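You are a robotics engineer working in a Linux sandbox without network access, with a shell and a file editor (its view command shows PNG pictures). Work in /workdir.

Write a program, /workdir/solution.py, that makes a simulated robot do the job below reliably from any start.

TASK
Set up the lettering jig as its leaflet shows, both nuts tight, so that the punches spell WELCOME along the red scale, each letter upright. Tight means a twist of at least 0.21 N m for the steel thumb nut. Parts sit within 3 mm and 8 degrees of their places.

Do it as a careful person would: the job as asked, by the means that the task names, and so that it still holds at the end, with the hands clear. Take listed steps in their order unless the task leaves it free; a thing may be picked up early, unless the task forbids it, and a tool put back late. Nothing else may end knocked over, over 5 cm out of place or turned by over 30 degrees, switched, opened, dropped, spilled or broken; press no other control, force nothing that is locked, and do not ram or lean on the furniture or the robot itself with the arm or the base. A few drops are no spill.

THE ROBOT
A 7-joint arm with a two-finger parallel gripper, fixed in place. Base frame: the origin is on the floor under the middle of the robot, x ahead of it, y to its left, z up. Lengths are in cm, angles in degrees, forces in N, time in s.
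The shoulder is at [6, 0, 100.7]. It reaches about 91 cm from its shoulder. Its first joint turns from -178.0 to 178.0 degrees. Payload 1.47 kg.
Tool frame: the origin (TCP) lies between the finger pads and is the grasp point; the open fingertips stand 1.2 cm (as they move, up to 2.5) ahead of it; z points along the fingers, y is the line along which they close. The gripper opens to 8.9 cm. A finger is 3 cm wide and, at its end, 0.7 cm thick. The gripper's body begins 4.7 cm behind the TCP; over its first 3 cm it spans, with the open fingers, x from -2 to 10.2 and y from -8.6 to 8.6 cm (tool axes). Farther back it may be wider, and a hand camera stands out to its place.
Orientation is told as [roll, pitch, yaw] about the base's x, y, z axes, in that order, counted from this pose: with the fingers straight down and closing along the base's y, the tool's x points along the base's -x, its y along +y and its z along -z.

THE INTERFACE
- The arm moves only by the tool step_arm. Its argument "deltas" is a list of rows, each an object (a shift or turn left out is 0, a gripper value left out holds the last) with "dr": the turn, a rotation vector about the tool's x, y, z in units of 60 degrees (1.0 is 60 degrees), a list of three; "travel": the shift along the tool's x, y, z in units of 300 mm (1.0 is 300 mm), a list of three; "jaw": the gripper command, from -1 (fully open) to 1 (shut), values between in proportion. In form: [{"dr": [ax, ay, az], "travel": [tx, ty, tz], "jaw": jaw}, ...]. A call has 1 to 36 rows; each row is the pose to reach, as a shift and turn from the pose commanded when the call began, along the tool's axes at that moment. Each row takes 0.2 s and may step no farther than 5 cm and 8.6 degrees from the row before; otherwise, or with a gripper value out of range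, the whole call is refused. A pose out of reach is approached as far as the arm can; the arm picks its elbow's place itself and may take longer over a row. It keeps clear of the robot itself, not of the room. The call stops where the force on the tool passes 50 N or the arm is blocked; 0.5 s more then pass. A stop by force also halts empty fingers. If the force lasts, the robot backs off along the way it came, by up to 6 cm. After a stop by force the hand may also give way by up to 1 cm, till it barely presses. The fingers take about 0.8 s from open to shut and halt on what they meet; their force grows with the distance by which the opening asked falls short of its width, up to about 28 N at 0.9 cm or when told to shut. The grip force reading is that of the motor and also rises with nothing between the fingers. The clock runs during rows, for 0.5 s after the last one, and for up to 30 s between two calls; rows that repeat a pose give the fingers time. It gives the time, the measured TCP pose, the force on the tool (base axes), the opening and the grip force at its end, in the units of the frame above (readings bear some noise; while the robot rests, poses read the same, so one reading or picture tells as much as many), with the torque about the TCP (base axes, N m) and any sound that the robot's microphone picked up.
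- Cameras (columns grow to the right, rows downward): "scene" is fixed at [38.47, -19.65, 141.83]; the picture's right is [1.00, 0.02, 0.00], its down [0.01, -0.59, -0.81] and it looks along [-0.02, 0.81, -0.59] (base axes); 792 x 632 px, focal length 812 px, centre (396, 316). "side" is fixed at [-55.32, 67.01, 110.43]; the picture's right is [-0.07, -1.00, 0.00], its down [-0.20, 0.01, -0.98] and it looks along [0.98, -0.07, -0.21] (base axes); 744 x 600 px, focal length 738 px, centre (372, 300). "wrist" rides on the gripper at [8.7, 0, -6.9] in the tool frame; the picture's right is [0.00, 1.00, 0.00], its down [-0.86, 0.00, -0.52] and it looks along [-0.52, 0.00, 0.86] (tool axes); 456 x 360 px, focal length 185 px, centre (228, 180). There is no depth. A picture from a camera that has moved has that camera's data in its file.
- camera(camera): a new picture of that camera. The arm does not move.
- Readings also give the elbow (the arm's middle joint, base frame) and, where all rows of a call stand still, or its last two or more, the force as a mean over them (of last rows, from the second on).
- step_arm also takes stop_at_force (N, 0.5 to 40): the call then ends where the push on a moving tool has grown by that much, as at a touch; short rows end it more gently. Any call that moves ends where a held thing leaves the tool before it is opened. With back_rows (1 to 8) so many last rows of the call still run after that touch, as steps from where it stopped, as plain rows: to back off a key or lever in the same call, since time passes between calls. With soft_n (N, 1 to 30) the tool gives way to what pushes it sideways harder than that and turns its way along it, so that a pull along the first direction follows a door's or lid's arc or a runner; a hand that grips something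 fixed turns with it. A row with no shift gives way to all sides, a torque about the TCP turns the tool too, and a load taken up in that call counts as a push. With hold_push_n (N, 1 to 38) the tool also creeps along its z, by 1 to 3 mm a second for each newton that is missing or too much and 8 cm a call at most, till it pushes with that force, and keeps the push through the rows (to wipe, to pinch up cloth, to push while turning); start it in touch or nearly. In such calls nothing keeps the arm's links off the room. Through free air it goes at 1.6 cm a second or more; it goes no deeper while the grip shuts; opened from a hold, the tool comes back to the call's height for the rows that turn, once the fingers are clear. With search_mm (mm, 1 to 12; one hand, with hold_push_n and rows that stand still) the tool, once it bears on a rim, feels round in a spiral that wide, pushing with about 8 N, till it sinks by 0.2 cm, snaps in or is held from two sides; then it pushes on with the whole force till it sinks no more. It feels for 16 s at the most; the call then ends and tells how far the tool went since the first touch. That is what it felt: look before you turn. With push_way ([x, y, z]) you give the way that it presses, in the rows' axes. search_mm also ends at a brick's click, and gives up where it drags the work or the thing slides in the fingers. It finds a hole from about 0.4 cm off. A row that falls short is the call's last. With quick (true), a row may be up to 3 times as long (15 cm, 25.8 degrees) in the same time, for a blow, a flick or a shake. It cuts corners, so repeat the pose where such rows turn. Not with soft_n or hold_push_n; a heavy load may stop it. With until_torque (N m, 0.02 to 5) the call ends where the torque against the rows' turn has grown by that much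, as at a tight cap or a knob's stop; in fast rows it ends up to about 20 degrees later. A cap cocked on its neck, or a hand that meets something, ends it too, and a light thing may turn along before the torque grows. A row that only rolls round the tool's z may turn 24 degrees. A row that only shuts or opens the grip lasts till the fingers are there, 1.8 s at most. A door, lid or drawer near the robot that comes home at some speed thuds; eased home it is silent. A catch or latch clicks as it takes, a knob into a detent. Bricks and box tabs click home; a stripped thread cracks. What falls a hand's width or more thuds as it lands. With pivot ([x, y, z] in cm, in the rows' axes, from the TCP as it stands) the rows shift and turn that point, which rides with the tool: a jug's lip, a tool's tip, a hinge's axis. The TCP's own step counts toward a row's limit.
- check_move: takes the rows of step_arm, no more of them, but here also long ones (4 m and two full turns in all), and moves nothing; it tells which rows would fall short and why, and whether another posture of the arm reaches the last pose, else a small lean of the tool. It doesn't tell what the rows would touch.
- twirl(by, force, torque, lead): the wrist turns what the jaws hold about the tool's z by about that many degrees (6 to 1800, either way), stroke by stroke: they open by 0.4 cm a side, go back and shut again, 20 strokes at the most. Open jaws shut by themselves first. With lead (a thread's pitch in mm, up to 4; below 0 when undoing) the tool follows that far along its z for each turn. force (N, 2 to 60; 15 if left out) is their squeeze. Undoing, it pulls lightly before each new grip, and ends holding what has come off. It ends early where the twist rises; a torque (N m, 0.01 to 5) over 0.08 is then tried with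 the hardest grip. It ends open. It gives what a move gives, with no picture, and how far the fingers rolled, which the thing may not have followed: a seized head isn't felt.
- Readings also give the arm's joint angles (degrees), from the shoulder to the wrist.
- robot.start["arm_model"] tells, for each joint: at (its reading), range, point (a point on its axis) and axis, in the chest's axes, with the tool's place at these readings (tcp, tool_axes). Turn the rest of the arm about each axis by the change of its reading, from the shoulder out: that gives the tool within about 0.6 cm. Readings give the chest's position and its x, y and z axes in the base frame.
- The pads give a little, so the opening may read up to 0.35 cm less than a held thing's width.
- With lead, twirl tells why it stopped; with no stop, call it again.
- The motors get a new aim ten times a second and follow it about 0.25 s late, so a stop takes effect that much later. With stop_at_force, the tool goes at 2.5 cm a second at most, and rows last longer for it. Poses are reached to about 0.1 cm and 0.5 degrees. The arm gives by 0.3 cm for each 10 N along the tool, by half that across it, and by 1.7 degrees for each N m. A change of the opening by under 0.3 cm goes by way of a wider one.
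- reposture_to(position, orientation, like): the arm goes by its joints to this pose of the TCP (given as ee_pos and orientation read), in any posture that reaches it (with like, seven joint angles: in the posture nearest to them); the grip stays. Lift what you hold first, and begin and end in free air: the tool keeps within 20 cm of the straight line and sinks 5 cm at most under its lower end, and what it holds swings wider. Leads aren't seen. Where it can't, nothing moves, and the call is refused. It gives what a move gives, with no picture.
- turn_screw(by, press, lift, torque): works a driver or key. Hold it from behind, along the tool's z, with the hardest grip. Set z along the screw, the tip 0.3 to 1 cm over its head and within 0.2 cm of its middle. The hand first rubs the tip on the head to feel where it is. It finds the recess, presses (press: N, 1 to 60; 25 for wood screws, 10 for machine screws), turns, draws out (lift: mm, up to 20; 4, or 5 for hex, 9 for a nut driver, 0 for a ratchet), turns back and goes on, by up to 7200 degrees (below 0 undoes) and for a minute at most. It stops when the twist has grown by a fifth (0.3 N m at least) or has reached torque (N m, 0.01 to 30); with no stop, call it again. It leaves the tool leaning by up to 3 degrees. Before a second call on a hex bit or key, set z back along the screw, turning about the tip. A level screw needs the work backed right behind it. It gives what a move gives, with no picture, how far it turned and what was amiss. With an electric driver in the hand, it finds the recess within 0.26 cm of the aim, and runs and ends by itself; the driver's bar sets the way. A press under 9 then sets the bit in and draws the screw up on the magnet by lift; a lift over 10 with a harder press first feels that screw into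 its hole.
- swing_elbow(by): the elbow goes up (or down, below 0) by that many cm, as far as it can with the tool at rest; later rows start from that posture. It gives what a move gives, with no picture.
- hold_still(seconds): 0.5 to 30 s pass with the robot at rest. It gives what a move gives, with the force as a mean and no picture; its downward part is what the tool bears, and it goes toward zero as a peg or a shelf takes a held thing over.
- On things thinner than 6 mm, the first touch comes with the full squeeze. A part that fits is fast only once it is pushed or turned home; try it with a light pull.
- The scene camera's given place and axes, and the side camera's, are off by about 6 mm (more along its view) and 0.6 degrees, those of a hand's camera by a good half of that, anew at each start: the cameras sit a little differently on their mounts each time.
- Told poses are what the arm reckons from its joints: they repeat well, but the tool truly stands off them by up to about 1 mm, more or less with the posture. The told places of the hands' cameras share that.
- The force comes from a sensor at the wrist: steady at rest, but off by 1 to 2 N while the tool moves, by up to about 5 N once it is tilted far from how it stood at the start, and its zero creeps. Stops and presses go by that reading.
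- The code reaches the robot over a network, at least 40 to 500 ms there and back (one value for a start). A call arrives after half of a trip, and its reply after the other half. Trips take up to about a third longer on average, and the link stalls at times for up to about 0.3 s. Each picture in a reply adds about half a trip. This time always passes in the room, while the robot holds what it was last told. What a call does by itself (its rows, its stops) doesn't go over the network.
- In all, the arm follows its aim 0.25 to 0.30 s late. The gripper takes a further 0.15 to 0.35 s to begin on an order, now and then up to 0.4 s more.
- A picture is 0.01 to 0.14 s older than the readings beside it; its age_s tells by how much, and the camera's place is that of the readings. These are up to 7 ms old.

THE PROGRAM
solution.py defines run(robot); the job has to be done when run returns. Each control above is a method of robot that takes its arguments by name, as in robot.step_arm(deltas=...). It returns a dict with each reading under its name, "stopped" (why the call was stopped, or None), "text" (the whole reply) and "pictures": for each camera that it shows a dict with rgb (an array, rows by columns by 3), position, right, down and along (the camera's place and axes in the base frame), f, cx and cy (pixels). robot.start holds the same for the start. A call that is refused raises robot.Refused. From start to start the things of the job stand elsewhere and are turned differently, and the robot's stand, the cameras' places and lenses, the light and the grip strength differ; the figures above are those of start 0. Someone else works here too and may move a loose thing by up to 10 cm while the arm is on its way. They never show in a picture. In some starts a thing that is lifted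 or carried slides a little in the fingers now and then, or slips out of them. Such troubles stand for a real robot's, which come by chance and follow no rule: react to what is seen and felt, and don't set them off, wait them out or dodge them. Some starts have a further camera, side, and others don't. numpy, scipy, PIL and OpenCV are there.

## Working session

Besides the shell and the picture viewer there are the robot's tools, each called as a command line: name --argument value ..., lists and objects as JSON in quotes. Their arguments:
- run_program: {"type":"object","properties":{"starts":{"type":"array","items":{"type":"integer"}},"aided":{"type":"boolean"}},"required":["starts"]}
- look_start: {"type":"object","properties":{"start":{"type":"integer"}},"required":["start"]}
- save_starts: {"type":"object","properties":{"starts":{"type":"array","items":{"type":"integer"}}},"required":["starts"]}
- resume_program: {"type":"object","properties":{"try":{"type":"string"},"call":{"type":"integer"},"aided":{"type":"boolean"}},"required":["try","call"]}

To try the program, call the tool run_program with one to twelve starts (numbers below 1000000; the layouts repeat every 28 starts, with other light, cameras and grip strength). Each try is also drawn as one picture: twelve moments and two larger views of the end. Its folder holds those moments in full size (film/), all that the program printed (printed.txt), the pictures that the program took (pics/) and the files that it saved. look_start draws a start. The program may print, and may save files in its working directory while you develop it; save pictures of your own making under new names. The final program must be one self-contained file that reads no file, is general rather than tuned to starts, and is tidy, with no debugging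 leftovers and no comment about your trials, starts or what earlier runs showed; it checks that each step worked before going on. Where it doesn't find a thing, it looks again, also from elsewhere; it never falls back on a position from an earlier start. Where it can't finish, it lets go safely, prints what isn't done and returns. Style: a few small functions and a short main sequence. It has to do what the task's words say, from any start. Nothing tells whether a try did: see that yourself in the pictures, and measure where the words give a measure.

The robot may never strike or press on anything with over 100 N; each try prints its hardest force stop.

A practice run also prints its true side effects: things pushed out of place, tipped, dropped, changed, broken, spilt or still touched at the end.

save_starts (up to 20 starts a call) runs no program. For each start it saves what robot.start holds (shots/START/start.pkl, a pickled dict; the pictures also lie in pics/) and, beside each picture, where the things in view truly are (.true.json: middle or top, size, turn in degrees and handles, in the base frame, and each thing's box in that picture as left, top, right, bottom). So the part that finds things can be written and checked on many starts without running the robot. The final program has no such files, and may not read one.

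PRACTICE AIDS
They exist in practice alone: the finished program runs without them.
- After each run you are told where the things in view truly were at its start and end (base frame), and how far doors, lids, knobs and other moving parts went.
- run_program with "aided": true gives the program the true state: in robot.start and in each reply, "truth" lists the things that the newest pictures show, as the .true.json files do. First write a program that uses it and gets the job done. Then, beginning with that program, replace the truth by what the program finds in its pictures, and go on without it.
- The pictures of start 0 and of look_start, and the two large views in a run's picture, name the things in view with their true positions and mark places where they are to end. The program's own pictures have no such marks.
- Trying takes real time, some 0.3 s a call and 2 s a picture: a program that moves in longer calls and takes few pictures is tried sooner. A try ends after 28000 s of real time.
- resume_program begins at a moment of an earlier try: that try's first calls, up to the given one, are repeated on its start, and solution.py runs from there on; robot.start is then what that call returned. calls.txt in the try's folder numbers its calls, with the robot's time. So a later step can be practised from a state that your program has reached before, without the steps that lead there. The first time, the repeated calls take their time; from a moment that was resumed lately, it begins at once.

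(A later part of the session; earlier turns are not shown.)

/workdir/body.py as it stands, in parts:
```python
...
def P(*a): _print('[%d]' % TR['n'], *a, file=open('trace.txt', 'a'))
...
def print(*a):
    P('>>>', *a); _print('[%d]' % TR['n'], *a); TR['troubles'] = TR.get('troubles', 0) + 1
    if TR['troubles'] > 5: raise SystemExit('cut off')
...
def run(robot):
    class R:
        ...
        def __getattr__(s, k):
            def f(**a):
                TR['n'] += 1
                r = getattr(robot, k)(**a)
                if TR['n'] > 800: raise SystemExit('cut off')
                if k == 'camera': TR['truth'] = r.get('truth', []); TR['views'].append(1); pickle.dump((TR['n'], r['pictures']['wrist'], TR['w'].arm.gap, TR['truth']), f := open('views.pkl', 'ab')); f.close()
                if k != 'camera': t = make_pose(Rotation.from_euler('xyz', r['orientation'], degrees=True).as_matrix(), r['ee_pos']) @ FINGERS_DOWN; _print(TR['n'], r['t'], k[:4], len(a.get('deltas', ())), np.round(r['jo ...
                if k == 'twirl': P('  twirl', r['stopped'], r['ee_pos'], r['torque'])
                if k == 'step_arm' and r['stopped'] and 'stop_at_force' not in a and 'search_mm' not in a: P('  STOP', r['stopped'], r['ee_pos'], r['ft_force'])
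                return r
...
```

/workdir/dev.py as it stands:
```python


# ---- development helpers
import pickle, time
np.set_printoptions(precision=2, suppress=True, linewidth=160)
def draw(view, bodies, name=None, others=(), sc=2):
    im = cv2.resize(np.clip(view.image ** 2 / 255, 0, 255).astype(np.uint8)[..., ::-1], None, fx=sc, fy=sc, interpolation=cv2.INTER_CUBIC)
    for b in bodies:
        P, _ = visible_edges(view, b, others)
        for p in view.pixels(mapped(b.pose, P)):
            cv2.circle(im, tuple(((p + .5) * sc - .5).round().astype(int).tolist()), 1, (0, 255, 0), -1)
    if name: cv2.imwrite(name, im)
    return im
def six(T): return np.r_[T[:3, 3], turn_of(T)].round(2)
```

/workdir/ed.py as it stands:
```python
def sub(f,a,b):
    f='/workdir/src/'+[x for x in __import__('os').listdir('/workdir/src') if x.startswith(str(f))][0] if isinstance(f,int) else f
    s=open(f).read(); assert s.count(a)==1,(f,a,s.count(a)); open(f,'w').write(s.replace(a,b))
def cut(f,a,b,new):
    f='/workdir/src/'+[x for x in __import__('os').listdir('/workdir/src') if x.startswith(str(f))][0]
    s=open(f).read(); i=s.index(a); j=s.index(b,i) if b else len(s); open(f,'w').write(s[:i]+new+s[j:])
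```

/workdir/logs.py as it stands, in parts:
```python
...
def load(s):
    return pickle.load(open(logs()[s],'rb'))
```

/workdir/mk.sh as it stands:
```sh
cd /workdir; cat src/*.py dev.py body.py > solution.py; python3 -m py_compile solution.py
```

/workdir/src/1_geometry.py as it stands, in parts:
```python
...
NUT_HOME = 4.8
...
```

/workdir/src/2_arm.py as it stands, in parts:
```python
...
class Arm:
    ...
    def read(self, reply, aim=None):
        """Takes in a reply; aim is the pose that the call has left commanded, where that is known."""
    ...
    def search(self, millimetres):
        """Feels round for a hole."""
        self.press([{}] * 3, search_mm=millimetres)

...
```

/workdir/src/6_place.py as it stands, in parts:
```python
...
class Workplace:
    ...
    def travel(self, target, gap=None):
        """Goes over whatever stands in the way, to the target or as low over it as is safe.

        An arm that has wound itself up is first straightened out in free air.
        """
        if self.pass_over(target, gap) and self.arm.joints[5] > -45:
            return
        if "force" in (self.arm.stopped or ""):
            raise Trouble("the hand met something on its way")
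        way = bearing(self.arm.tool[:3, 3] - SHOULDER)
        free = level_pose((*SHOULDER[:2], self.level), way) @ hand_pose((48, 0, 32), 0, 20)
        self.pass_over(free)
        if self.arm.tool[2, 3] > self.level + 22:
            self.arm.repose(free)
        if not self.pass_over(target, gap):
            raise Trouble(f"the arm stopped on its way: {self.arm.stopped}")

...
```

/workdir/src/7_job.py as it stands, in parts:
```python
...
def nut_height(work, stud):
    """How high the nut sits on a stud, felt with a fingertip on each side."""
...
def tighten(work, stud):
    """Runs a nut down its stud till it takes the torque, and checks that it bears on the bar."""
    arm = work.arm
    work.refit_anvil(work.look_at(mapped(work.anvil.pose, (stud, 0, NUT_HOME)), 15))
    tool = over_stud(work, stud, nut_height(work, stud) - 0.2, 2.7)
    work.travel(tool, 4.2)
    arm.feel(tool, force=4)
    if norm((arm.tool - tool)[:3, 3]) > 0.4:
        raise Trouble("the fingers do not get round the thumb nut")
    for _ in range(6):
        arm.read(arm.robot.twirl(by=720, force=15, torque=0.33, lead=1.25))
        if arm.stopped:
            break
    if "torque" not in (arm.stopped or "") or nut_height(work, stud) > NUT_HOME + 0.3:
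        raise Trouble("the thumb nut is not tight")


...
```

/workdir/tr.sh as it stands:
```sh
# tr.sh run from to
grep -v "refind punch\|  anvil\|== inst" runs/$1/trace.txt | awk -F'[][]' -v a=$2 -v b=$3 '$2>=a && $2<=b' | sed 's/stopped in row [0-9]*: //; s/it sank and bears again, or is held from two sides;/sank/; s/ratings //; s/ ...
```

```bash
cd /workdir && sh tr.sh 031_start4 140 200 170; sed -n '/^16[3-9] /p;/^17[0-4] /p' runs/031_start4/joints.txt; grep -H "wiggle\|lower False\|REPOSE\|STOP" runs/031_*/trace.txt | cut -c6-170; tail -qn1 runs/031_*/trace.txt
```

```text
[142] closed gap 2.84 off [0.02 -0.04 0.08] F [-0.6 0.3 0. ] hover [0.8]
[145] load [-0.05 0.03 0.05 -0.01 -0.14 0 ] err[-0.03 -0.07 0. ] tilt 0/1
[147] lower True drop 0.00 [-0.05 0.01 -0.06] [0.19 -0.16 0.08] F [-0.6 0.2 0. ]
[154] inspect thumb nut True [-44.7 1.2 6.1] 0.85 0.85 1 err[0.03 0. 0.01] tilt 3/0 in anvil [-9.48 -0.02 5.62 1.44 3.09 -38.35]
[160] inspect thumb nut True [12.7 -10.1 0.7] 0.75 0.75 1 err[0.03 -0.04 0.01] tilt 47/45 
[160] grip thumb nut cost 1.70 direct True open 4.1 lean 17 wrist 18 spare 28.4 hold [-0.18 0 2.21]
[164] closed gap 2.64 off [0.03 -0.01 0 ] F [-0.3 -0.1 1. ] hover [0.8]
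[167] load [0.04 0.01 0.04 -0.01 1.25 0. ] err[0. -0.03 0.05] tilt 1/4
[169] REPOSE [-53.6, 27.7, 126.2, 122.2, -30.6, 57.4, 22.2] None
[170] >>> Trouble: it found no way there; nothing moved.
[173] load [0.04 0. 0.02 -0.02 0.96 0. ] err[0.02 -0.07 0.08] tilt 1/3
[176] set aside [-20. -11. 0.2]
[200] refind anvil [0.11 -1.89 0 0. 0.02 9.04] [np.float64(69.7), np.float64(64.1)] 
[200] stock -CEELM-OW [('nut', -19.9, -11.0, 0.4, 10)]
163 405.9 step 12 [-111  -28  134  129   66   30  -69] r 50 z 77 lean 17 wrist 17 spare 28.4 12 
164 407.5 step 2 [-111  -28  134  129   66   30  -69] r 50 z 77 lean 17 wrist 17 spare 28.3 12 
165 409.2 step 5 [-107  -25  129  130   60   32  -65] r 50 z 80 lean 17 wrist 17 spare 28.4 16 
166 414.3 step 22 [-111  -65  140   47   58   99   46] r 64 z 85 lean 30 wrist -69 spare 1.8 71 
168 416.2 step 25 [-123  -77  149   17   52  109   49] r 64 z 85 lean 30 wrist -60 spare 0.2 77 ['out of reach, approached as far as the arm can: row 4 (row 4: the arm is stretched; short by 0.2 cm and 4.0 degrees)']
169 420.3 step 17 [-54  28 126 122 -31  57  22] r 48 z 106 lean 20 wrist 0 spare 23.3 53 
171 421.5 step 2 [-54  28 126 122 -31  57  22] r 48 z 106 lean 20 wrist 0 spare 23.3 53 
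172 443.6 step 17 [-85 -50 130  88  37  91  -9] r 49 z 81 lean 29 wrist -17 spare 10.8 78 
174 446.1 step 8 [-84 -49 130  89  36  90  -9] r 49 z 81 lean 28 wrist -17 spare 11.0 78 
031_start1/trace.txt:[94]     wiggle [ 0.    0.02 -0.14] z 81.97 
031_start14/trace.txt:[293]   STOP stopped in row 7: the held thing left the tool; the commanded pose is now the measured one [37.7, 43.17, 91.58] [-2.2, 0.2, 0.1]
031_start19/trace.txt:[127] REPOSE [-21.0, -34.1, 58.0, 121.9, 38.6, 61.4, -28.5] None
031_start25/trace.txt:[137]   STOP stopped in row 7: the held thing left the tool; the commanded pose is now the measured one [56.32, 26.1, 82.0] [0.3, -0.3, 0.5]
031_start4/trace.txt:[169] REPOSE [-53.6, 27.7, 126.2, 122.2, -30.6, 57.4, 22.2] None
031_start4/trace.txt:[367]   STOP stopped in row 24: the held thing left the tool; the commanded pose is now the measured one [33.28, 58.06, 92.78] [-0.2, 0.2, 1.0]
031_start6/trace.txt:[248]   STOP stopped in row 26: the held thing left the tool; the commanded pose is now the measured one [26.17, 60.93, 90.77] [-1.9, 1.5, 0.5]
031_start8/trace.txt:[310]   STOP stopped in row 8: the held thing left the tool; the commanded pose is now the measured one [58.48, 30.14, 91.59] [-1.6, 1.3, -0.7]
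[408] real 1795 cpu 63 pictures 142 MB 251
[408] real 1713 cpu 43 pictures 142 MB 213
[405] real 1686 cpu 42 pictures 139 MB 211
[436] real 1698 cpu 46 pictures 146 MB 212
[387] real 1627 cpu 40 pictures 132 MB 212
[416] real 1625 cpu 77 pictures 153 MB 215
[446] real 1809 cpu 76 pictures 152 MB 259
[462] real 1780 cpu 80 pictures 163 MB 251
[438] real 1723 cpu 55 pictures 151 MB 231
[402] real 1702 cpu 44 pictures 142 MB 215
```

```bash
cd /workdir && cat > jj.py <<'E'
import re,sys,glob,numpy as np
for f in sorted(glob.glob(f'runs/{sys.argv[1]}_*/joints.txt')):
    L=open(f).read().splitlines()
    J=np.array([re.search(r'\[(.*?)\]',l)[1].split() for l in L],float)
    print(f[5:-11].ljust(12),' '.join('%d..%d'%(a,b) for a,b in zip(J.min(0),J.max(0))),'end',J[-1].astype(int),'short',[l.split()[0] for l in L if 'out of reach' in l][:12])
E
python3 jj.py 031; python3 - <<'E'
import pickle
s=pickle.load(open('/workdir/shots/0/start.pkl','rb'))
m=s['arm_model']; print([ (j['range']) for j in m['joints']] if 'joints' in m else m)
E
awk '$1>=30 && $1<=166 && $1%6==0' runs/031_start4/joints.txt | cut -c1-110;  sed -n '/^12[2-9] /p' runs/031_start19/joints.txt | cut -c1-220
```

```text
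031_start1   -106..75 -48..58 -24..119 52..157 -48..57 14..101 -115..171 end [ 44  -9  20 128   5  38  -4] short []
031_start14  -131..89 -65..55 -21..162 69..158 -57..67 15..86 -130..176 end [ 15 -23  52 132  29  43 -21] short []
031_start15  -123..85 -77..56 -31..167 52..158 -36..72 -33..88 -128..157 end [ -5  -6  76 121  10  39  -7] short []
031_start19  -121..108 -74..65 -44..147 21..148 -37..63 0..87 -108..100 end [78 16 -5 99  2 43 -1] short ['126']
031_start2   -118..99 -68..62 -27..175 43..156 -50..54 1..84 -105..106 end [ 71   8   9 110  -2  40   1] short []
031_start24  -138..99 -75..69 -43..176 42..158 -45..120 17..92 -126..102 end [-77 -64 135  52  41  76 -15] short []
031_start25  -130..69 -74..54 -4..162 42..152 -40..120 16..92 -125..151 end [-45 -22 112 106  31  46 -20] short []
031_start4   -133..81 -77..66 -29..153 17..152 -44..82 14..109 -126..150 end [-32 -30  92 112  44  50 -29] short ['168']
031_start6   -33..80 -12..70 -12..82 41..148 -63..41 1..88 -105..135 end [ 27  16  52 106 -19  43  12] short []
031_start8   -122..79 -67..63 -22..153 40..158 -52..73 14..88 -123..174 end [-17 -31  76 122  45  50 -31] short []
{'at': [77.65, 5.11, 0.71, 98.07, -0.11, 76.83, -101.54], 'range': [[-175.0, 175.0], [-116.0, 118.0], [-175.0, 175.0], [-3.0, 181.0], [-175.0, 175.0], [-95.0, 178.0], [-175.0, 175.0]], 'point': [[6.0, 0.0, 0.0], [6.0, 0.0, 0.0], [6.56, 2.55, 29.18], [7.61, 7.67, 28.72], [14.7, 42.06, 28.46], [14.7, 42.06, 28.46], [16.24, 49.5, 18.76]], 'axis': [[0.0, 0.0, 1.0], [-0.9769, 0.2138, 0.0], [0.019, 0.0869, 0.996], [-0.9794, 0.2018, 0.0011], [0.1962, 0.9537, -0.2279], [-0.9795, 0.2014, -0.0008], [0.0008, -0.0003, -1.0]], 'slides': [False, False, False, False, False, False, False], 'tcp': [16.25, 49.5, 3.78], 'tool_axes': [[-1.0, 0.0013, -0.0008],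 [0.0013, 1.0, -0.0003], [0.0008, -0.0003, -1.0]]}
30 76.4 step 17 [ 63  63  35  47 -33  72  12] r 73 z 85 lean 5 wrist -0 spare 1.6 56 
54 135.6 step 9 [-91 -49 152  71  23  65 -84] r 66 z 84 lean 0 wrist 72 spare 5.7 58 
78 194.6 step 8 [-83 -61 140  52  35  76 -18] r 70 z 85 lean 0 wrist 5 spare 2.2 62 
102 259.0 step 8 [-86 -50 134  78  37  68 -25] r 64 z 85 lean 0 wrist 5 spare 7.7 57 
120 300.9 step 2 [ -99  -40  141  103   32   49 -108] r 57 z 79 lean 0 wrist 88 spare 15.6 43 
126 315.6 step 2 [-87 -54 146  72  30  63 -87] r 66 z 80 lean 0 wrist 72 spare 6.1 53 
144 360.9 step 26 [-81 -61 137  55  38  76 -20] r 69 z 84 lean 0 wrist 5 spare 2.8 61 
122 297.1 step 19 [-81 -44 127 103  63  33 -40] r 66 z 85 lean 26 wrist 0 spare 16.8 17 
124 301.8 step 19 [-111  -65  137   46   35   73 -102] r 73 z 86 lean 8 wrist 92 spare 1.5 56 
126 304.6 step 20 [-121  -74  137   21   39   87  -64] r 73 z 87 lean 4 wrist 58 spare 0.0 62 ['out of reach, approached as far as the arm can: row 8 (row 8: the arm is stretched; short by 0.3 cm and 7.0 degrees)']
127 308.9 step 18 [-21 -34  58 122  39  61 -28] r 48 z 106 lean 20 wrist 0 spare 23.5 53 
128 311.1 repo 0 [ 50 -15   1 124   1  51   0] r 48 z 106 lean 20 wrist -0 spare 23.3 53 
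129 315.9 step 20 [52 62  2 50 -4 60 10] r 74 z 81 lean 8 wrist -8 spare 1.8 49 
```

```bash
cd /workdir && cat > e2.py <<'E'
from ed import *
sub(7,'nut_height(work, stud) > NUT_HOME + 0.3:','nut_height(work, stud) > NUT_HOME + 0.52:')
sub(6,'''        if self.arm.tool[2, 3] > self.level + 22:
''','''        if self.arm.tool[2, 3] > self.level + 22:
            self.arm.read(self.arm.robot.swing_elbow(by=25))
''')
sub('body.py','''                if k == 'twirl': P(''','''                if any(s in r['text'] for s in ('crack', 'thud', 'click')): P('  SOUND', [l[:100] for l in r['text'].split('\\n') if any(s in l for s in ('crack', 'thud', 'click'))])
                if k == 'twirl': P(''')
E
python3 e2.py && sh mk.sh && free -m | head -2; df -h /workdir | tail -1; du -sh runs
```

```text
               total        used        free      shared  buff/cache   available
Mem:            3984         317        3727          13         128        3667
/dev/vda        252G  6.0G   76G   8% /
4.2G	runs
```

run_program --starts '[61,65,67,68,72,73,74,76,79,80]' --aided true

```text
start 61: the program ran to its end; ended at 1624 s after 474 calls; force stops 0; side effects: none; picture: runs/032_start61/film.png
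truly, at the start (base frame, cm): blank door plate middle [32.8, 30.0, 75.9], turned -45.0 degrees; blue guide bar middle [30.7, 24.8, 74.8], turned -43.0 degrees; black spacer middle [48.1, 19.7, 75.5], turned -171.0 degrees; black spacer middle [38.2, 33.5, 75.5], turned 170.0 degrees; green letter punch middle [38.7, 43.3, 78.4], turned -45.0 degrees; red letter punch middle [41.8, 40.2, 78.4], turned -45.0 degrees; red letter punch middle [45.0, 37.1, 78.4], turned -45.0 degrees; yellow letter punch middle [48.1, 34.0, 78.4], turned -45.0 degrees; purple letter punch middle [51.2, 30.9, 78.4], turned -45.0 degrees; orange letter punch middle [57.4, 24.6, 78.4], turned -45.0 degrees; blue letter punch middle [60.5, 21.5, 78.4], turned -45.0 degrees; steel thumb nut middle [43.9, 44.9, 74.7], turned -50.0 degrees; steel thumb nut middle [40.3, 17.0, 74.8], turned -111.0 degrees; pink letter punch middle [54.3, 27.7, 78.4], turned -45.0 degrees; punch board middle [43.1, 29.0, 75.5], turned -45.0 degrees
truly, at the end (base frame, cm): blank door plate middle [21.2, 57.2, 75.9], turned -45.0 degrees; blue guide bar middle [21.2, 57.2, 78.3], turned 135.0 degrees; black spacer middle [14.5, 63.8, 76.8], turned -127.0 degrees; black spacer middle [27.7, 50.6, 76.8], turned 99.0 degrees; green letter punch middle [21.2, 57.3, 79.7], turned -45.0 degrees; red letter punch middle [18.4, 60.1, 79.7], turned -45.0 degrees; red letter punch middle [25.4, 53.0, 79.7], turned -45.0 degrees; yellow letter punch middle [19.8, 58.6, 79.7], turned -46.0 degrees; purple letter punch middle [24.0, 54.4, 79.7], turned -45.0 degrees; orange letter punch middle [22.6, 55.8, 79.7], turned -45.0 degrees; blue letter punch middle [17.0, 61.5, 79.7], turned -45.0 degrees; steel thumb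 nut middle [14.5, 63.9, 79.7], turned -33.0 degrees; steel thumb nut middle [27.8, 50.6, 79.7], turned -134.0 degrees; jig anvil middle [21.1, 57.2, 77.3], turned -45.0 degrees; white letter punch middle [35.6, 46.4, 78.4], turned -45.0 degrees; jig leaflet middle [34.6, 71.4, 87.9], turned -45.0 degrees
[41] Trouble: the part slipped out of the fingers.
[122] Trouble: the part slipped out of the fingers.
[381] Trouble: the part slipped out of the fingers.
[473] The jig is set up.

start 65: the program ran to its end; ended at 1306 s after 382 calls; force stops 0; side effects: none; picture: runs/032_start65/film.png
truly, at the start (base frame, cm): blank door plate middle [61.4, -6.6, 75.9], turned -93.0 degrees; blue guide bar middle [68.0, -6.9, 76.6], turned -93.0 degrees; black spacer middle [70.2, -32.3, 75.5], turned 35.0 degrees; black spacer middle [62.1, -20.8, 75.5], turned 4.0 degrees; green letter punch middle [75.3, -2.0, 78.4], turned -93.0 degrees; red letter punch middle [75.1, -6.4, 78.4], turned -93.0 degrees; red letter punch middle [74.9, -10.8, 78.4], turned -93.0 degrees; yellow letter punch middle [74.7, -15.2, 78.4], turned -93.0 degrees; purple letter punch middle [74.5, -19.6, 78.4], turned -93.0 degrees; orange letter punch middle [74.1, -28.4, 78.4], turned -93.0 degrees; blue letter punch middle [73.9, -32.8, 78.4], turned -93.0 degrees; steel thumb nut middle [69.4, -26.5, 75.4], turned -48.0 degrees; steel thumb nut middle [60.9, -28.8, 75.4], turned 162.0 degrees; punch board middle [67.7, -14.9, 75.5], turned -93.0 degrees; pink letter punch middle [74.3, -24.0, 78.4], turned -93.0 degrees; white letter punch middle [75.5, 2.3, 78.4], turned -93.0 degrees
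truly, at the end (base frame, cm): blank door plate middle [69.6, 20.5, 75.9], turned 94.0 degrees; blue guide bar middle [69.7, 20.5, 78.3], turned 94.0 degrees; black spacer middle [70.3, 11.1, 76.8], turned 36.0 degrees; black spacer middle [69.0, 29.9, 76.8], turned 44.0 degrees; green letter punch middle [69.7, 20.6, 79.7], turned -86.0 degrees; red letter punch middle [69.4, 24.5, 79.7], turned -86.0 degrees; red letter punch middle [70.1, 14.5, 79.7], turned -87.0 degrees; yellow letter punch middle [69.5, 22.5, 79.7], turned -86.0 degrees; purple letter punch middle [69.9, 16.5, 79.7], turned -86.0 degrees; orange letter punch middle [69.8, 18.5, 79.7], turned -86.0 degrees; blue letter punch middle [69.3, 26.5, 79.7], turned -86.0 degrees; steel thumb nut middle [70.3, 11.1, 79.7], turned -89.0 degrees; steel thumb nut middle [69.0, 29.8, 79.7], turned -163.0 degrees; jig anvil middle [69.6, 20.5, 77.3], turned -86.0 degrees; white letter punch middle [75.5, 2.3, 78.4], turned -93.0 degrees; jig leaflet middle [90.0, 21.0, 87.9], turned -90.0 degrees
[381] The jig is set up.

start 67: the program ran to its end; ended at 1392 s after 376 calls; force stops 0; side effects: none; picture: runs/032_start67/film.png
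truly, at the start (base frame, cm): blank door plate middle [32.8, 37.1, 75.9], turned -45.0 degrees; blue guide bar middle [37.5, 41.7, 76.6], turned -45.0 degrees; black spacer middle [49.6, 21.0, 75.5], turned -56.0 degrees; black spacer middle [49.0, 34.3, 75.5], turned 121.0 degrees; green letter punch middle [38.7, 50.4, 78.4], turned -45.0 degrees; red letter punch middle [41.8, 47.3, 78.4], turned -45.0 degrees; red letter punch middle [45.0, 44.1, 78.4], turned -45.0 degrees; yellow letter punch middle [48.1, 41.0, 78.4], turned -45.0 degrees; purple letter punch middle [51.2, 37.9, 78.4], turned -45.0 degrees; orange letter punch middle [57.4, 31.7, 78.4], turned -45.0 degrees; blue letter punch middle [60.5, 28.6, 78.4], turned -45.0 degrees; steel thumb nut middle [48.4, 46.5, 74.6], turned 8.0 degrees; steel thumb nut middle [41.8, 20.3, 74.6], turned -169.0 degrees; punch board middle [43.1, 36.1, 75.5], turned -45.0 degrees; white letter punch middle [35.6, 53.5, 78.4], turned -45.0 degrees; pink letter punch middle [54.3, 34.8, 78.4], turned -45.0 degrees
truly, at the end (base frame, cm): blank door plate middle [20.5, 63.5, 75.9], turned -40.0 degrees; blue guide bar middle [20.6, 63.5, 78.3], turned -40.0 degrees; black spacer middle [13.4, 69.5, 76.8], turned -2.0 degrees; black spacer middle [27.7, 57.4, 76.8], turned 142.0 degrees; green letter punch middle [20.5, 63.5, 79.7], turned -40.0 degrees; red letter punch middle [17.4, 66.1, 79.7], turned -40.0 degrees; red letter punch middle [25.1, 59.7, 79.7], turned -40.0 degrees; yellow letter punch middle [19.0, 64.8, 79.7], turned -40.0 degrees; purple letter punch middle [23.6, 60.9, 79.7], turned -40.0 degrees; orange letter punch middle [22.0, 62.2, 79.7], turned -40.0 degrees; blue letter punch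 middle [15.9, 67.4, 79.7], turned -40.0 degrees; steel thumb nut middle [27.8, 57.4, 79.7], turned -5.0 degrees; steel thumb nut middle [13.3, 69.5, 79.7], turned -152.0 degrees; jig anvil middle [20.5, 63.5, 77.3], turned -40.0 degrees; white letter punch middle [35.6, 53.5, 78.4], turned -45.0 degrees; jig leaflet middle [34.6, 78.5, 87.9], turned -45.0 degrees
[375] The jig is set up.

start 68: the program ran to its end; ended at 1334 s after 388 calls; force stops 0; side effects: none; picture: runs/032_start68/film.png
truly, at the start (base frame, cm): blank door plate middle [31.4, 37.3, 75.9], turned -44.0 degrees; blue guide bar middle [35.9, 42.1, 76.6], turned -44.0 degrees; black spacer middle [53.5, 44.1, 74.7], turned -59.0 degrees; black spacer middle [45.8, 21.4, 75.5], turned 74.0 degrees; green letter punch middle [37.0, 50.7, 78.4], turned -44.0 degrees; red letter punch middle [40.2, 47.7, 78.4], turned -44.0 degrees; red letter punch middle [43.4, 44.6, 78.4], turned -44.0 degrees; yellow letter punch middle [46.6, 41.6, 78.4], turned -44.0 degrees; purple letter punch middle [49.7, 38.6, 78.4], turned -44.0 degrees; orange letter punch middle [56.1, 32.5, 78.4], turned -44.0 degrees; blue letter punch middle [59.3, 29.5, 78.4], turned -44.0 degrees; steel thumb nut middle [42.8, 26.2, 75.4], turned 139.0 degrees; steel thumb nut middle [49.0, 17.7, 75.4], turned 85.0 degrees; pink letter punch middle [52.9, 35.5, 78.4], turned -44.0 degrees; punch board middle [41.7, 36.5, 75.5], turned -44.0 degrees
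truly, at the end (base frame, cm): blank door plate middle [20.5, 63.4, 75.9], turned -40.0 degrees; blue guide bar middle [20.6, 63.4, 78.3], turned -40.0 degrees; black spacer middle [27.8, 57.3, 76.8], turned -38.0 degrees; black spacer middle [13.4, 69.4, 76.8], turned 163.0 degrees; green letter punch middle [20.7, 63.3, 79.7], turned -40.0 degrees; red letter punch middle [17.5, 65.9, 79.7], turned -40.0 degrees; red letter punch middle [25.2, 59.5, 79.7], turned -40.0 degrees; yellow letter punch middle [19.1, 64.6, 79.7], turned -40.0 degrees; purple letter punch middle [23.7, 60.8, 79.7], turned -40.0 degrees; orange letter punch middle [22.1, 62.1, 79.7], turned -40.0 degrees; blue letter punch middle [16.1, 67.2, 79.7], turned -40.0 degrees; steel thumb nut middle [27.8, 57.3, 79.7], turned 120.0 degrees; steel thumb nut middle [13.3, 69.4, 79.7], turned 121.0 degrees; white letter punch middle [33.8, 53.7, 78.4], turned -44.0 degrees; jig anvil middle [20.6, 63.4, 77.3], turned -40.0 degrees; jig leaflet middle [34.6, 78.5, 87.9], turned -45.0 degrees
[387] The jig is set up.

start 72: the program ran to its end; ended at 1285 s after 368 calls; force stops 0; side effects: none; picture: runs/032_start72/film.png
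truly, at the start (base frame, cm): blank door plate middle [43.4, 33.5, 75.9], turned -45.0 degrees; blue guide bar middle [48.1, 38.2, 76.6], turned -45.0 degrees; black spacer middle [66.1, 36.7, 74.7], turned 0.0 degrees; black spacer middle [63.7, 20.5, 75.5], turned 150.0 degrees; green letter punch middle [49.3, 46.8, 78.4], turned -45.0 degrees; red letter punch middle [52.4, 43.7, 78.4], turned -45.0 degrees; red letter punch middle [55.6, 40.6, 78.4], turned -45.0 degrees; yellow letter punch middle [58.7, 37.5, 78.4], turned -45.0 degrees; purple letter punch middle [61.8, 34.4, 78.4], turned -45.0 degrees; orange letter punch middle [68.0, 28.2, 78.4], turned -45.0 degrees; blue letter punch middle [71.1, 25.1, 78.4], turned -45.0 degrees; steel thumb nut middle [59.1, 44.7, 75.1], turned -141.0 degrees; steel thumb nut middle [60.0, 27.5, 75.4], turned -96.0 degrees
truly, at the end (base frame, cm): blank door plate middle [31.8, 60.8, 75.9], turned 135.0 degrees; blue guide bar middle [31.8, 60.9, 78.3], turned 135.0 degrees; black spacer middle [38.5, 54.1, 76.8], turned 26.0 degrees; black spacer middle [25.2, 67.5, 76.8], turned 143.0 degrees; green letter punch middle [31.7, 60.9, 79.7], turned -45.0 degrees; red letter punch middle [28.9, 63.8, 79.7], turned -45.0 degrees; red letter punch middle [36.0, 56.7, 79.7], turned -45.0 degrees; yellow letter punch middle [30.4, 62.3, 79.7], turned -45.0 degrees; purple letter punch middle [34.6, 58.1, 79.7], turned -45.0 degrees; orange letter punch middle [33.2, 59.5, 79.7], turned -45.0 degrees; blue letter punch middle [27.5, 65.1, 79.7], turned -45.0 degrees; steel thumb nut middle [38.4, 54.2, 79.7], turned 118.0 degrees; steel thumb nut middle [25.1, 67.5, 79.7], turned -97.0 degrees; jig anvil middle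 [31.8, 60.8, 77.3], turned -45.0 degrees; white letter punch middle [46.2, 49.9, 78.4], turned -45.0 degrees; jig leaflet middle [45.2, 75.0, 87.9], turned -45.0 degrees
[367] The jig is set up.

start 73: the program ran to its end; ended at 1364 s after 377 calls; force stops 0; side effects: none; picture: runs/032_start73/film.png
truly, at the start (base frame, cm): blank door plate middle [39.9, 30.0, 75.9], turned -45.0 degrees; blue guide bar middle [44.5, 34.7, 76.6], turned -45.0 degrees; black spacer middle [33.1, 30.6, 74.7], turned -130.0 degrees; black spacer middle [56.1, 12.0, 75.5], turned -69.0 degrees; green letter punch middle [45.8, 43.3, 78.4], turned -45.0 degrees; red letter punch middle [48.9, 40.2, 78.4], turned -45.0 degrees; red letter punch middle [52.0, 37.1, 78.4], turned -45.0 degrees; yellow letter punch middle [55.1, 34.0, 78.4], turned -45.0 degrees; purple letter punch middle [58.3, 30.9, 78.4], turned -45.0 degrees; orange letter punch middle [64.5, 24.6, 78.4], turned -45.0 degrees; blue letter punch middle [67.6, 21.5, 78.4], turned -45.0 degrees; steel thumb nut middle [55.8, 40.2, 74.7], turned -173.0 degrees; steel thumb nut middle [49.3, 18.8, 75.4], turned 96.0 degrees; punch board middle [50.2, 29.0, 75.5], turned -45.0 degrees; pink letter punch middle [61.4, 27.7, 78.4], turned -45.0 degrees; white letter punch middle [42.7, 46.4, 78.4], turned -45.0 degrees
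truly, at the end (base frame, cm): blank door plate middle [28.2, 57.2, 75.9], turned 135.0 degrees; blue guide bar middle [28.2, 57.3, 78.3], turned 135.0 degrees; black spacer middle [21.6, 63.9, 76.8], turned -100.0 degrees; black spacer middle [34.9, 50.5, 76.8], turned -21.0 degrees; green letter punch middle [28.1, 57.3, 79.7], turned -45.0 degrees; red letter punch middle [25.3, 60.2, 79.7], turned -45.0 degrees; red letter punch middle [32.4, 53.1, 79.7], turned -45.0 degrees; yellow letter punch middle [26.7, 58.7, 79.7], turned -45.0 degrees; purple letter punch middle [31.1, 54.5, 79.7], turned -45.0 degrees; orange letter punch middle [29.6, 55.9, 79.7], turned -45.0 degrees; blue letter punch middle [23.9, 61.5, 79.7], turned -44.0 degrees; steel thumb nut middle [21.6, 63.9, 79.7], turned -155.0 degrees; steel thumb nut middle [34.9, 50.6, 79.7], turned 105.0 degrees; jig anvil middle [28.2, 57.2, 77.3], turned -45.0 degrees; white letter punch middle [42.7, 46.4, 78.4], turned -45.0 degrees; jig leaflet middle [41.7, 71.4, 87.9], turned -45.0 degrees
[376] The jig is set up.

start 74: the program ran to its end; ended at 1804 s after 801 calls; force stops 0; side effects: none; picture: runs/032_start74/film.png
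truly, at the start (base frame, cm): blank door plate middle [43.5, 42.1, 75.9], turned -46.0 degrees; blue guide bar middle [48.2, 46.7, 76.6], turned -46.0 degrees; black spacer middle [55.4, 20.5, 74.7], turned 74.0 degrees; black spacer middle [66.8, 27.8, 75.5], turned -46.0 degrees; green letter punch middle [49.6, 55.3, 78.4], turned -46.0 degrees; red letter punch middle [52.7, 52.2, 78.4], turned -46.0 degrees; red letter punch middle [55.8, 49.0, 78.4], turned -46.0 degrees; yellow letter punch middle [58.8, 45.9, 78.4], turned -46.0 degrees; purple letter punch middle [61.9, 42.7, 78.4], turned -46.0 degrees; orange letter punch middle [68.0, 36.4, 78.4], turned -46.0 degrees; blue letter punch middle [71.1, 33.2, 78.4], turned -46.0 degrees; steel thumb nut middle [59.6, 36.3, 75.4], turned 18.0 degrees; steel thumb nut middle [63.1, 25.4, 75.4], turned -69.0 degrees; jig anvil middle [31.8, 67.9, 77.3], turned -45.0 degrees; white letter punch middle [46.6, 58.5, 78.4], turned -46.0 degrees
truly, at the end (base frame, cm): blank door plate middle [38.8, 50.3, 75.6], turned -42.0 degrees; blue guide bar middle [48.3, 47.2, 76.6], turned -46.0 degrees; black spacer middle [55.4, 20.5, 74.7], turned 74.0 degrees; black spacer middle [66.8, 27.8, 75.5], turned -46.0 degrees; green letter punch middle [49.6, 55.3, 78.4], turned -46.0 degrees; red letter punch middle [52.7, 52.2, 78.4], turned -46.0 degrees; red letter punch middle [55.8, 49.0, 78.4], turned -46.0 degrees; yellow letter punch middle [58.8, 45.9, 78.4], turned -46.0 degrees; purple letter punch middle [61.9, 42.7, 78.4], turned -46.0 degrees; orange letter punch middle [68.0, 36.4, 78.4], turned -46.0 degrees; blue letter punch middle [71.1, 33.2, 78.4], turned -46.0 degrees; steel thumb nut middle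 [59.6, 36.3, 75.4], turned 18.0 degrees; steel thumb nut middle [63.1, 25.4, 75.4], turned -69.0 degrees; white letter punch middle [46.6, 58.5, 78.4], turned -46.0 degrees; jig anvil middle [29.8, 64.1, 77.3], turned -25.0 degrees; punch board middle [53.8, 41.0, 75.5], turned -46.0 degrees
[63] Trouble: the part slipped out of the fingers.
[218] Trouble: the part slipped out of the fingers.
[375] Trouble: the door plate does not get to its seat.
[531] Trouble: the door plate does not get to its seat.
[687] Trouble: the door plate does not get to its seat.
cut off

start 76: the program ran to its end; ended at 1433 s after 413 calls; force stops 0; side effects: none; picture: runs/032_start76/film.png
truly, at the start (base frame, cm): blank door plate middle [33.3, 38.7, 75.9], turned -42.0 degrees; blue guide bar middle [37.7, 43.6, 76.6], turned -42.0 degrees; black spacer middle [47.4, 34.0, 75.5], turned 31.0 degrees; black spacer middle [33.1, 28.9, 74.7], turned -129.0 degrees; green letter punch middle [38.5, 52.3, 78.4], turned -42.0 degrees; red letter punch middle [41.8, 49.3, 78.4], turned -42.0 degrees; red letter punch middle [45.1, 46.4, 78.4], turned -42.0 degrees; yellow letter punch middle [48.3, 43.4, 78.4], turned -42.0 degrees; purple letter punch middle [51.6, 40.5, 78.4], turned -42.0 degrees; orange letter punch middle [58.1, 34.6, 78.4], turned -42.0 degrees; blue letter punch middle [61.4, 31.6, 78.4], turned -42.0 degrees; steel thumb nut middle [25.3, 36.9, 74.6], turned 165.0 degrees; steel thumb nut middle [51.0, 19.6, 75.4], turned -156.0 degrees; punch board middle [43.6, 38.2, 75.5], turned -42.0 degrees; pink letter punch middle [54.9, 37.5, 78.4], turned -42.0 degrees
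truly, at the end (base frame, cm): blank door plate middle [20.1, 63.1, 75.9], turned -41.0 degrees; blue guide bar middle [20.2, 63.1, 78.3], turned -40.0 degrees; black spacer middle [13.1, 69.2, 76.8], turned 136.0 degrees; black spacer middle [27.4, 57.0, 76.8], turned -115.0 degrees; green letter punch middle [20.2, 63.1, 79.7], turned -40.0 degrees; red letter punch middle [17.2, 65.7, 79.7], turned -40.0 degrees; red letter punch middle [24.8, 59.3, 79.7], turned -41.0 degrees; yellow letter punch middle [18.7, 64.4, 79.7], turned -40.0 degrees; purple letter punch middle [23.3, 60.5, 79.7], turned -40.0 degrees; orange letter punch middle [21.7, 61.8, 79.7], turned -40.0 degrees; blue letter punch middle [15.7, 67.0, 79.7], turned -41.0 degrees; steel thumb nut middle [13.1, 69.2, 79.7], turned 152.0 degrees; steel thumb nut middle [27.4, 57.0, 79.7], turned -146.0 degrees; jig anvil middle [20.2, 63.1, 77.3], turned -41.0 degrees; white letter punch middle [35.3, 55.2, 78.4], turned -42.0 degrees; jig leaflet middle [34.6, 78.5, 87.9], turned -45.0 degrees
[166] Trouble: the thumb nut is no longer where it was.
[412] The jig is set up.

start 79: the program ran to its end; ended at 1263 s after 370 calls; force stops 0; side effects: none; picture: runs/032_start79/film.png
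truly, at the start (base frame, cm): blank door plate middle [39.0, 29.0, 75.9], turned -44.0 degrees; blue guide bar middle [43.6, 33.7, 76.6], turned -44.0 degrees; black spacer middle [51.3, 15.7, 75.5], turned 74.0 degrees; black spacer middle [63.7, 31.3, 74.7], turned 135.0 degrees; green letter punch middle [44.8, 42.3, 78.4], turned -44.0 degrees; red letter punch middle [47.9, 39.3, 78.4], turned -44.0 degrees; red letter punch middle [51.1, 36.2, 78.4], turned -44.0 degrees; yellow letter punch middle [54.2, 33.1, 78.4], turned -44.0 degrees; purple letter punch middle [57.4, 30.1, 78.4], turned -44.0 degrees; orange letter punch middle [63.7, 23.9, 78.4], turned -44.0 degrees; blue letter punch middle [66.8, 20.8, 78.4], turned -44.0 degrees; steel thumb nut middle [54.2, 41.8, 74.9], turned 136.0 degrees; steel thumb nut middle [61.2, 35.5, 74.6], turned -54.0 degrees; pink letter punch middle [60.5, 27.0, 78.4], turned -44.0 degrees; punch board middle [49.3, 28.1, 75.5], turned -44.0 degrees
truly, at the end (base frame, cm): blank door plate middle [28.2, 57.3, 75.9], turned 135.0 degrees; blue guide bar middle [28.2, 57.3, 78.3], turned 135.0 degrees; black spacer middle [21.6, 64.0, 76.8], turned 129.0 degrees; black spacer middle [34.9, 50.6, 76.8], turned 172.0 degrees; green letter punch middle [28.2, 57.3, 79.7], turned -45.0 degrees; red letter punch middle [25.4, 60.1, 79.7], turned -45.0 degrees; red letter punch middle [32.4, 53.0, 79.7], turned -45.0 degrees; yellow letter punch middle [26.8, 58.7, 79.7], turned -45.0 degrees; purple letter punch middle [31.0, 54.5, 79.7], turned -46.0 degrees; orange letter punch middle [29.6, 55.9, 79.7], turned -45.0 degrees; blue letter punch middle [24.0, 61.5, 79.7], turned -45.0 degrees; steel thumb nut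 middle [21.6, 63.9, 79.7], turned 127.0 degrees; steel thumb nut middle [34.9, 50.6, 79.7], turned -52.0 degrees; jig anvil middle [28.2, 57.3, 77.3], turned -45.0 degrees; white letter punch middle [41.6, 45.4, 78.4], turned -44.0 degrees; jig leaflet middle [41.7, 71.4, 87.9], turned -45.0 degrees
[369] The jig is set up.

start 80: the program ran to its end; ended at 1440 s after 443 calls; force stops 0; side effects: none; picture: runs/032_start80/film.png
truly, at the start (base frame, cm): blank door plate middle [36.4, 41.4, 75.9], turned -45.0 degrees; blue guide bar middle [39.4, 43.5, 76.6], turned 134.0 degrees; black spacer middle [47.5, 25.0, 75.1], turned -110.0 degrees; black spacer middle [38.9, 30.7, 74.7], turned -2.0 degrees; green letter punch middle [42.3, 54.7, 78.4], turned -45.0 degrees; red letter punch middle [45.4, 51.6, 78.4], turned -45.0 degrees; red letter punch middle [48.6, 48.5, 78.4], turned -45.0 degrees; yellow letter punch middle [51.7, 45.4, 78.4], turned -45.0 degrees; purple letter punch middle [54.8, 42.3, 78.4], turned -45.0 degrees; orange letter punch middle [61.0, 36.0, 78.4], turned -45.0 degrees; blue letter punch middle [64.1, 32.9, 78.4], turned -45.0 degrees; steel thumb nut middle [47.1, 44.7, 75.4], turned 46.0 degrees; steel thumb nut middle [51.5, 33.5, 75.4], turned 18.0 degrees; punch board middle [46.7, 40.4, 75.5], turned -45.0 degrees; pink letter punch middle [57.9, 39.1, 78.4], turned -45.0 degrees; white letter punch middle [39.2, 57.8, 78.4], turned -45.0 degrees
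truly, at the end (base frame, cm): blank door plate middle [24.1, 66.8, 75.9], turned -40.0 degrees; blue guide bar middle [24.1, 66.8, 78.3], turned 141.0 degrees; black spacer middle [31.3, 60.8, 76.8], turned -165.0 degrees; black spacer middle [16.7, 72.8, 76.8], turned 19.0 degrees; green letter punch middle [24.1, 66.8, 79.7], turned -39.0 degrees; red letter punch middle [21.0, 69.4, 79.7], turned -39.0 degrees; red letter punch middle [28.7, 63.0, 79.7], turned -39.0 degrees; yellow letter punch middle [22.5, 68.1, 79.7], turned -39.0 degrees; purple letter punch middle [27.2, 64.3, 79.7], turned -39.0 degrees; orange letter punch middle [25.6, 65.6, 79.7], turned -39.0 degrees; blue letter punch middle [19.5, 70.6, 79.7], turned -39.0 degrees; steel thumb nut middle [16.8, 72.7, 79.7], turned 19.0 degrees; steel thumb nut middle [31.4, 60.9, 79.7], turned 4.0 degrees; jig anvil middle [24.1, 66.8, 77.3], turned -39.0 degrees; white letter punch middle [39.2, 57.8, 78.4], turned -45.0 degrees; jig leaflet middle [38.1, 82.0, 87.9], turned -45.0 degrees
[12] Trouble: the punch board is not to be seen.
[442] The jig is set up.
```

```bash
cd /workdir; sh tr.sh 032_start74 50 262 175; grep -h SOUND runs/032_*/trace.txt | cut -c1-120 | head -12
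```

```text
[51] refind anvil [1.29 -4.07 0 0. 0.01 20.34] [np.float64(69.8), np.float64(68.3)] err[-0.04 0.05 0.01] tilt 0/0
[57] inspect door plate True [-8. -6.6 1.6] 0.92 0.92 1 err[-0.06 0.02 0.04] tilt 0/0 
[57] grip door plate cost 0.23 direct True open 5.0 lean 0 wrist 86 spare 16.0 hold [0 0. 2.22]
[61] closed gap 3.59 off [0.01 -0.03 0.05] F [-0.8 0.1 0. ] hover [0.91]
[63] STOP the held thing left the tool; the commanded pose is now the measured one [37.47, 51.68, 81.48] [-1.2, -0.3, -1.3]
[63] >>> Trouble: the part slipped out of the fingers.
[88] refind anvil [1.23 -4.08 0 0. 0.01 20.27] [np.float64(69.8), np.float64(68.3)] 
[88] stock -CEELM-OW [('ate', -17.1, -4.1, 2.0, 21), ('bar', -8.0, -0.0, 2.2, 1), ('cer', 15.8, -13.2, 0.3, 2), ('cer', 18.5, 0.1, 1.1, 2), ('nut', 7.4, 0.9, 1.1, 0), ('nut', 
[94] inspect door plate True [-17.2 -4.1 1.9] 0.91 0.91 1 err[-0.13 0.05 -0.02] tilt 20/19 in anvil [14.08 -8.61 1.37 18.16 -7.79 -14.85]
[94] grip door plate None
[94] grip door plate cost 1.07 direct False open 5.0 lean 20 wrist 84 spare 20.1 hold [0. 0. 2.22]
[100] inspect guide bar True [-8. 0 2.2] 0.96 0.96 1 err[-0.03 0.04 0.03] tilt 0/0 
[100] grip guide bar cost 5.49 direct False open 3.3 lean 45 wrist -4 spare 24.4 hold [-1.75 0. 2.75]
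[104] closed gap 2.73 off [0.03 -0.01 -0.04] F [-0.1 -0.4 0.6] hover [0.93]
[107] load [0 0.02 -0.01 0.02 -0.08 0. ] err[-0.03 0.08 -0.03] tilt 0/0
[110] set aside [-8. 0 2.2]
[116] inspect door plate True [-17.2 -4.3 1.4] 0.83 0.83 1 err[-0.22 0.16 0.21] tilt 10/8 in anvil [13.97 -8.77 0.9 5.05 -8.18 -16.21]
[116] grip door plate None
[116] grip door plate cost 0.46 direct False open 5.0 lean 10 wrist 82 spare 14.6 hold [0 0. 2.22]
[122] inspect guide bar True [-8. 0 2.2] 0.96 0.96 1 err[-0.1 0.03 -0.02] tilt 0/0 
[122] grip guide bar cost 5.49 direct False open 3.3 lean 45 wrist -4 spare 24.4 hold [-1.75 0. 2.75]
[126] closed gap 2.73 off [0.02 0. -0.01] F [-0.1 0. 0.7] hover [0.98]
[129] load [0 0.03 0.04 0.01 -0.05 -0.01] err[-0.07 0.04 0.02] tilt 0/0
[132] set aside [-8. 0 2.2]
[138] inspect door plate True [-17.1 -4.3 1.2] 0.89 0.89 1 err[-0.12 0.08 0.01] tilt 8/8 in anvil [14.08 -8.81 0.7 -0.46 -7.9 -16.67]
[138] grip door plate None
[138] grip door plate cost 0.24 direct False open 5.0 lean 8 wrist 81 spare 12.1 hold [0. 0. 2.22]
[144] inspect guide bar True [-8. 0 2.2] 0.97 0.97 1 err[-0.02 0.07 -0.02] tilt 0/0 
[144] grip guide bar cost 5.49 direct False open 3.3 lean 45 wrist -4 spare 24.4 hold [-1.75 0. 2.75]
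[148] closed gap 2.73 off [0.04 -0.02 0. ] F [0.2 -0.1 0.8] hover [0.93]
[151] load [0 -0.01 0.07 0.08 -0.07 0.05] err[-0.1 0.02 0.04] tilt 0/0
[154] set aside [-8. 0 2.2]
[160] inspect door plate True [-17.1 -4.3 1.2] 0.95 0.95 1 err[-0.14 0.09 0.01] tilt 8/8 in anvil [14.07 -8.8 0.7 -0.64 -7.96 -16.63]
[160] grip door plate None
[160] grip door plate cost 0.24 direct False open 5.0 lean 8 wrist 81 spare 12.0 hold [0. 0. 2.22]
[166] inspect guide bar True [-8. 0.1 2.2] 0.97 0.97 1 err[-0.06 0.08 -0.02] tilt 0/0 
[166] grip guide bar cost 5.49 direct False open 3.3 lean 45 wrist -4 spare 24.4 hold [-1.75 0. 2.75]
[170] closed gap 2.73 off [0.08 0.01 0.04] F [-0.2 -0.1 0.4] hover [0.97]
[173] load [0. -0.01 0.04 0.3 -0.09 -0.05] err[-0.04 0.08 0.01] tilt 0/0
[176] set aside [-8. 0.1 2.2]
[182] inspect door plate True [-17.1 -4.3 1.2] 0.95 0.95 1 err[-0.13 0.08 0.01] tilt 8/8 in anvil [14.1 -8.81 0.7 -0.73 -7.95 -16.66]
[182] grip door plate None
[182] grip door plate cost 0.24 direct False open 5.0 lean 8 wrist 81 spare 11.9 hold [0 0. 2.22]
[188] inspect guide bar True [-8. 0.1 2.2] 0.98 0.98 1 err[-0.13 -0.01 -0.02] tilt 0/0 
[188] grip guide bar cost 5.49 direct False open 3.3 lean 45 wrist -4 spare 24.3 hold [-1.75 0 2.75]
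[192] closed gap 2.73 off [0.05 -0.02 0.06] F [0.1 -0.6 0.9] hover [0.95]
[195] load [0 0.01 0.04 0.27 -0.07 -0.07] err[-0.1 0.04 0 ] tilt 0/0
[198] set aside [-8. 0.1 2.2]
[204] inspect door plate True [-17.2 -4.3 1.2] 0.92 0.92 1 err[-0.18 0.14 0.03] tilt 8/8 in anvil [13.99 -8.81 0.72 -0.44 -8.51 -16.77]
[204] grip door plate None
[204] grip door plate cost 0.26 direct False open 5.0 lean 8 wrist 81 spare 12.0 hold [0. 0. 2.22]
[210] inspect guide bar True [-8. 0.1 2.2] 0.96 0.96 1 err[-0.06 0.08 -0.02] tilt 0/0 
[210] grip guide bar cost 5.49 direct False open 3.3 lean 45 wrist -4 spare 24.4 hold [-1.75 0 2.75]
[214] closed gap 2.73 off [0.01 -0.04 0.01] F [0.1 -0.6 0.5] hover [1.0]
[217] load [0. 0.03 0.04 0.23 -0.05 -0.09] err[-0.04 0.05 0.01] tilt 0/0
[218] STOP the held thing left the tool; the commanded pose is now the measured one [47.86, 46.31, 82.85] [-0.2, -0.3, 0.1]
[218] >>> Trouble: the part slipped out of the fingers.
[243] refind anvil [1.28 -4.07 0 0. 0.01 20.25] [np.float64(69.8), np.float64(68.3)] 
[243] stock -CEELM-OW [('ate', -17.1, -4.2, 1.2, 8), ('bar', -8.1, 0.0, 2.2, 0), ('cer', 18.5, 0.2, 1.2, 1), ('cer', 15.8, -13.2, 0.3, 2), ('nut', 7.4, 0.9, 1.2, 1), ('nut', 1
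[249] inspect door plate True [-17.2 -4.3 1.2] 0.91 0.91 1 err[-0.16 0.11 0. ] tilt 8/8 in anvil [14.04 -8.79 0.69 -0.69 -8.19 -16.68]
[249] grip door plate None
[249] grip door plate cost 0.24 direct False open 5.0 lean 8 wrist 81 spare 11.9 hold [0 0 2.22]
[255] inspect guide bar True [-8.2 0. 2.2] 0.95 0.95 1 err[-0.1 0.06 -0.02] tilt 0/0 
[255] grip guide bar cost 5.49 direct False open 3.3 lean 45 wrist -4 spare 24.4 hold [-1.75 0 2.75]
[259] closed gap 2.73 off [0.02 -0.02 0.06] F [0. -0.3 0.5] hover [0.98]
[262] load [0. 0. 0.04 0.18 -0.02 -0.04] err[-0.03 0.06 -0.01] tilt 0/0
```

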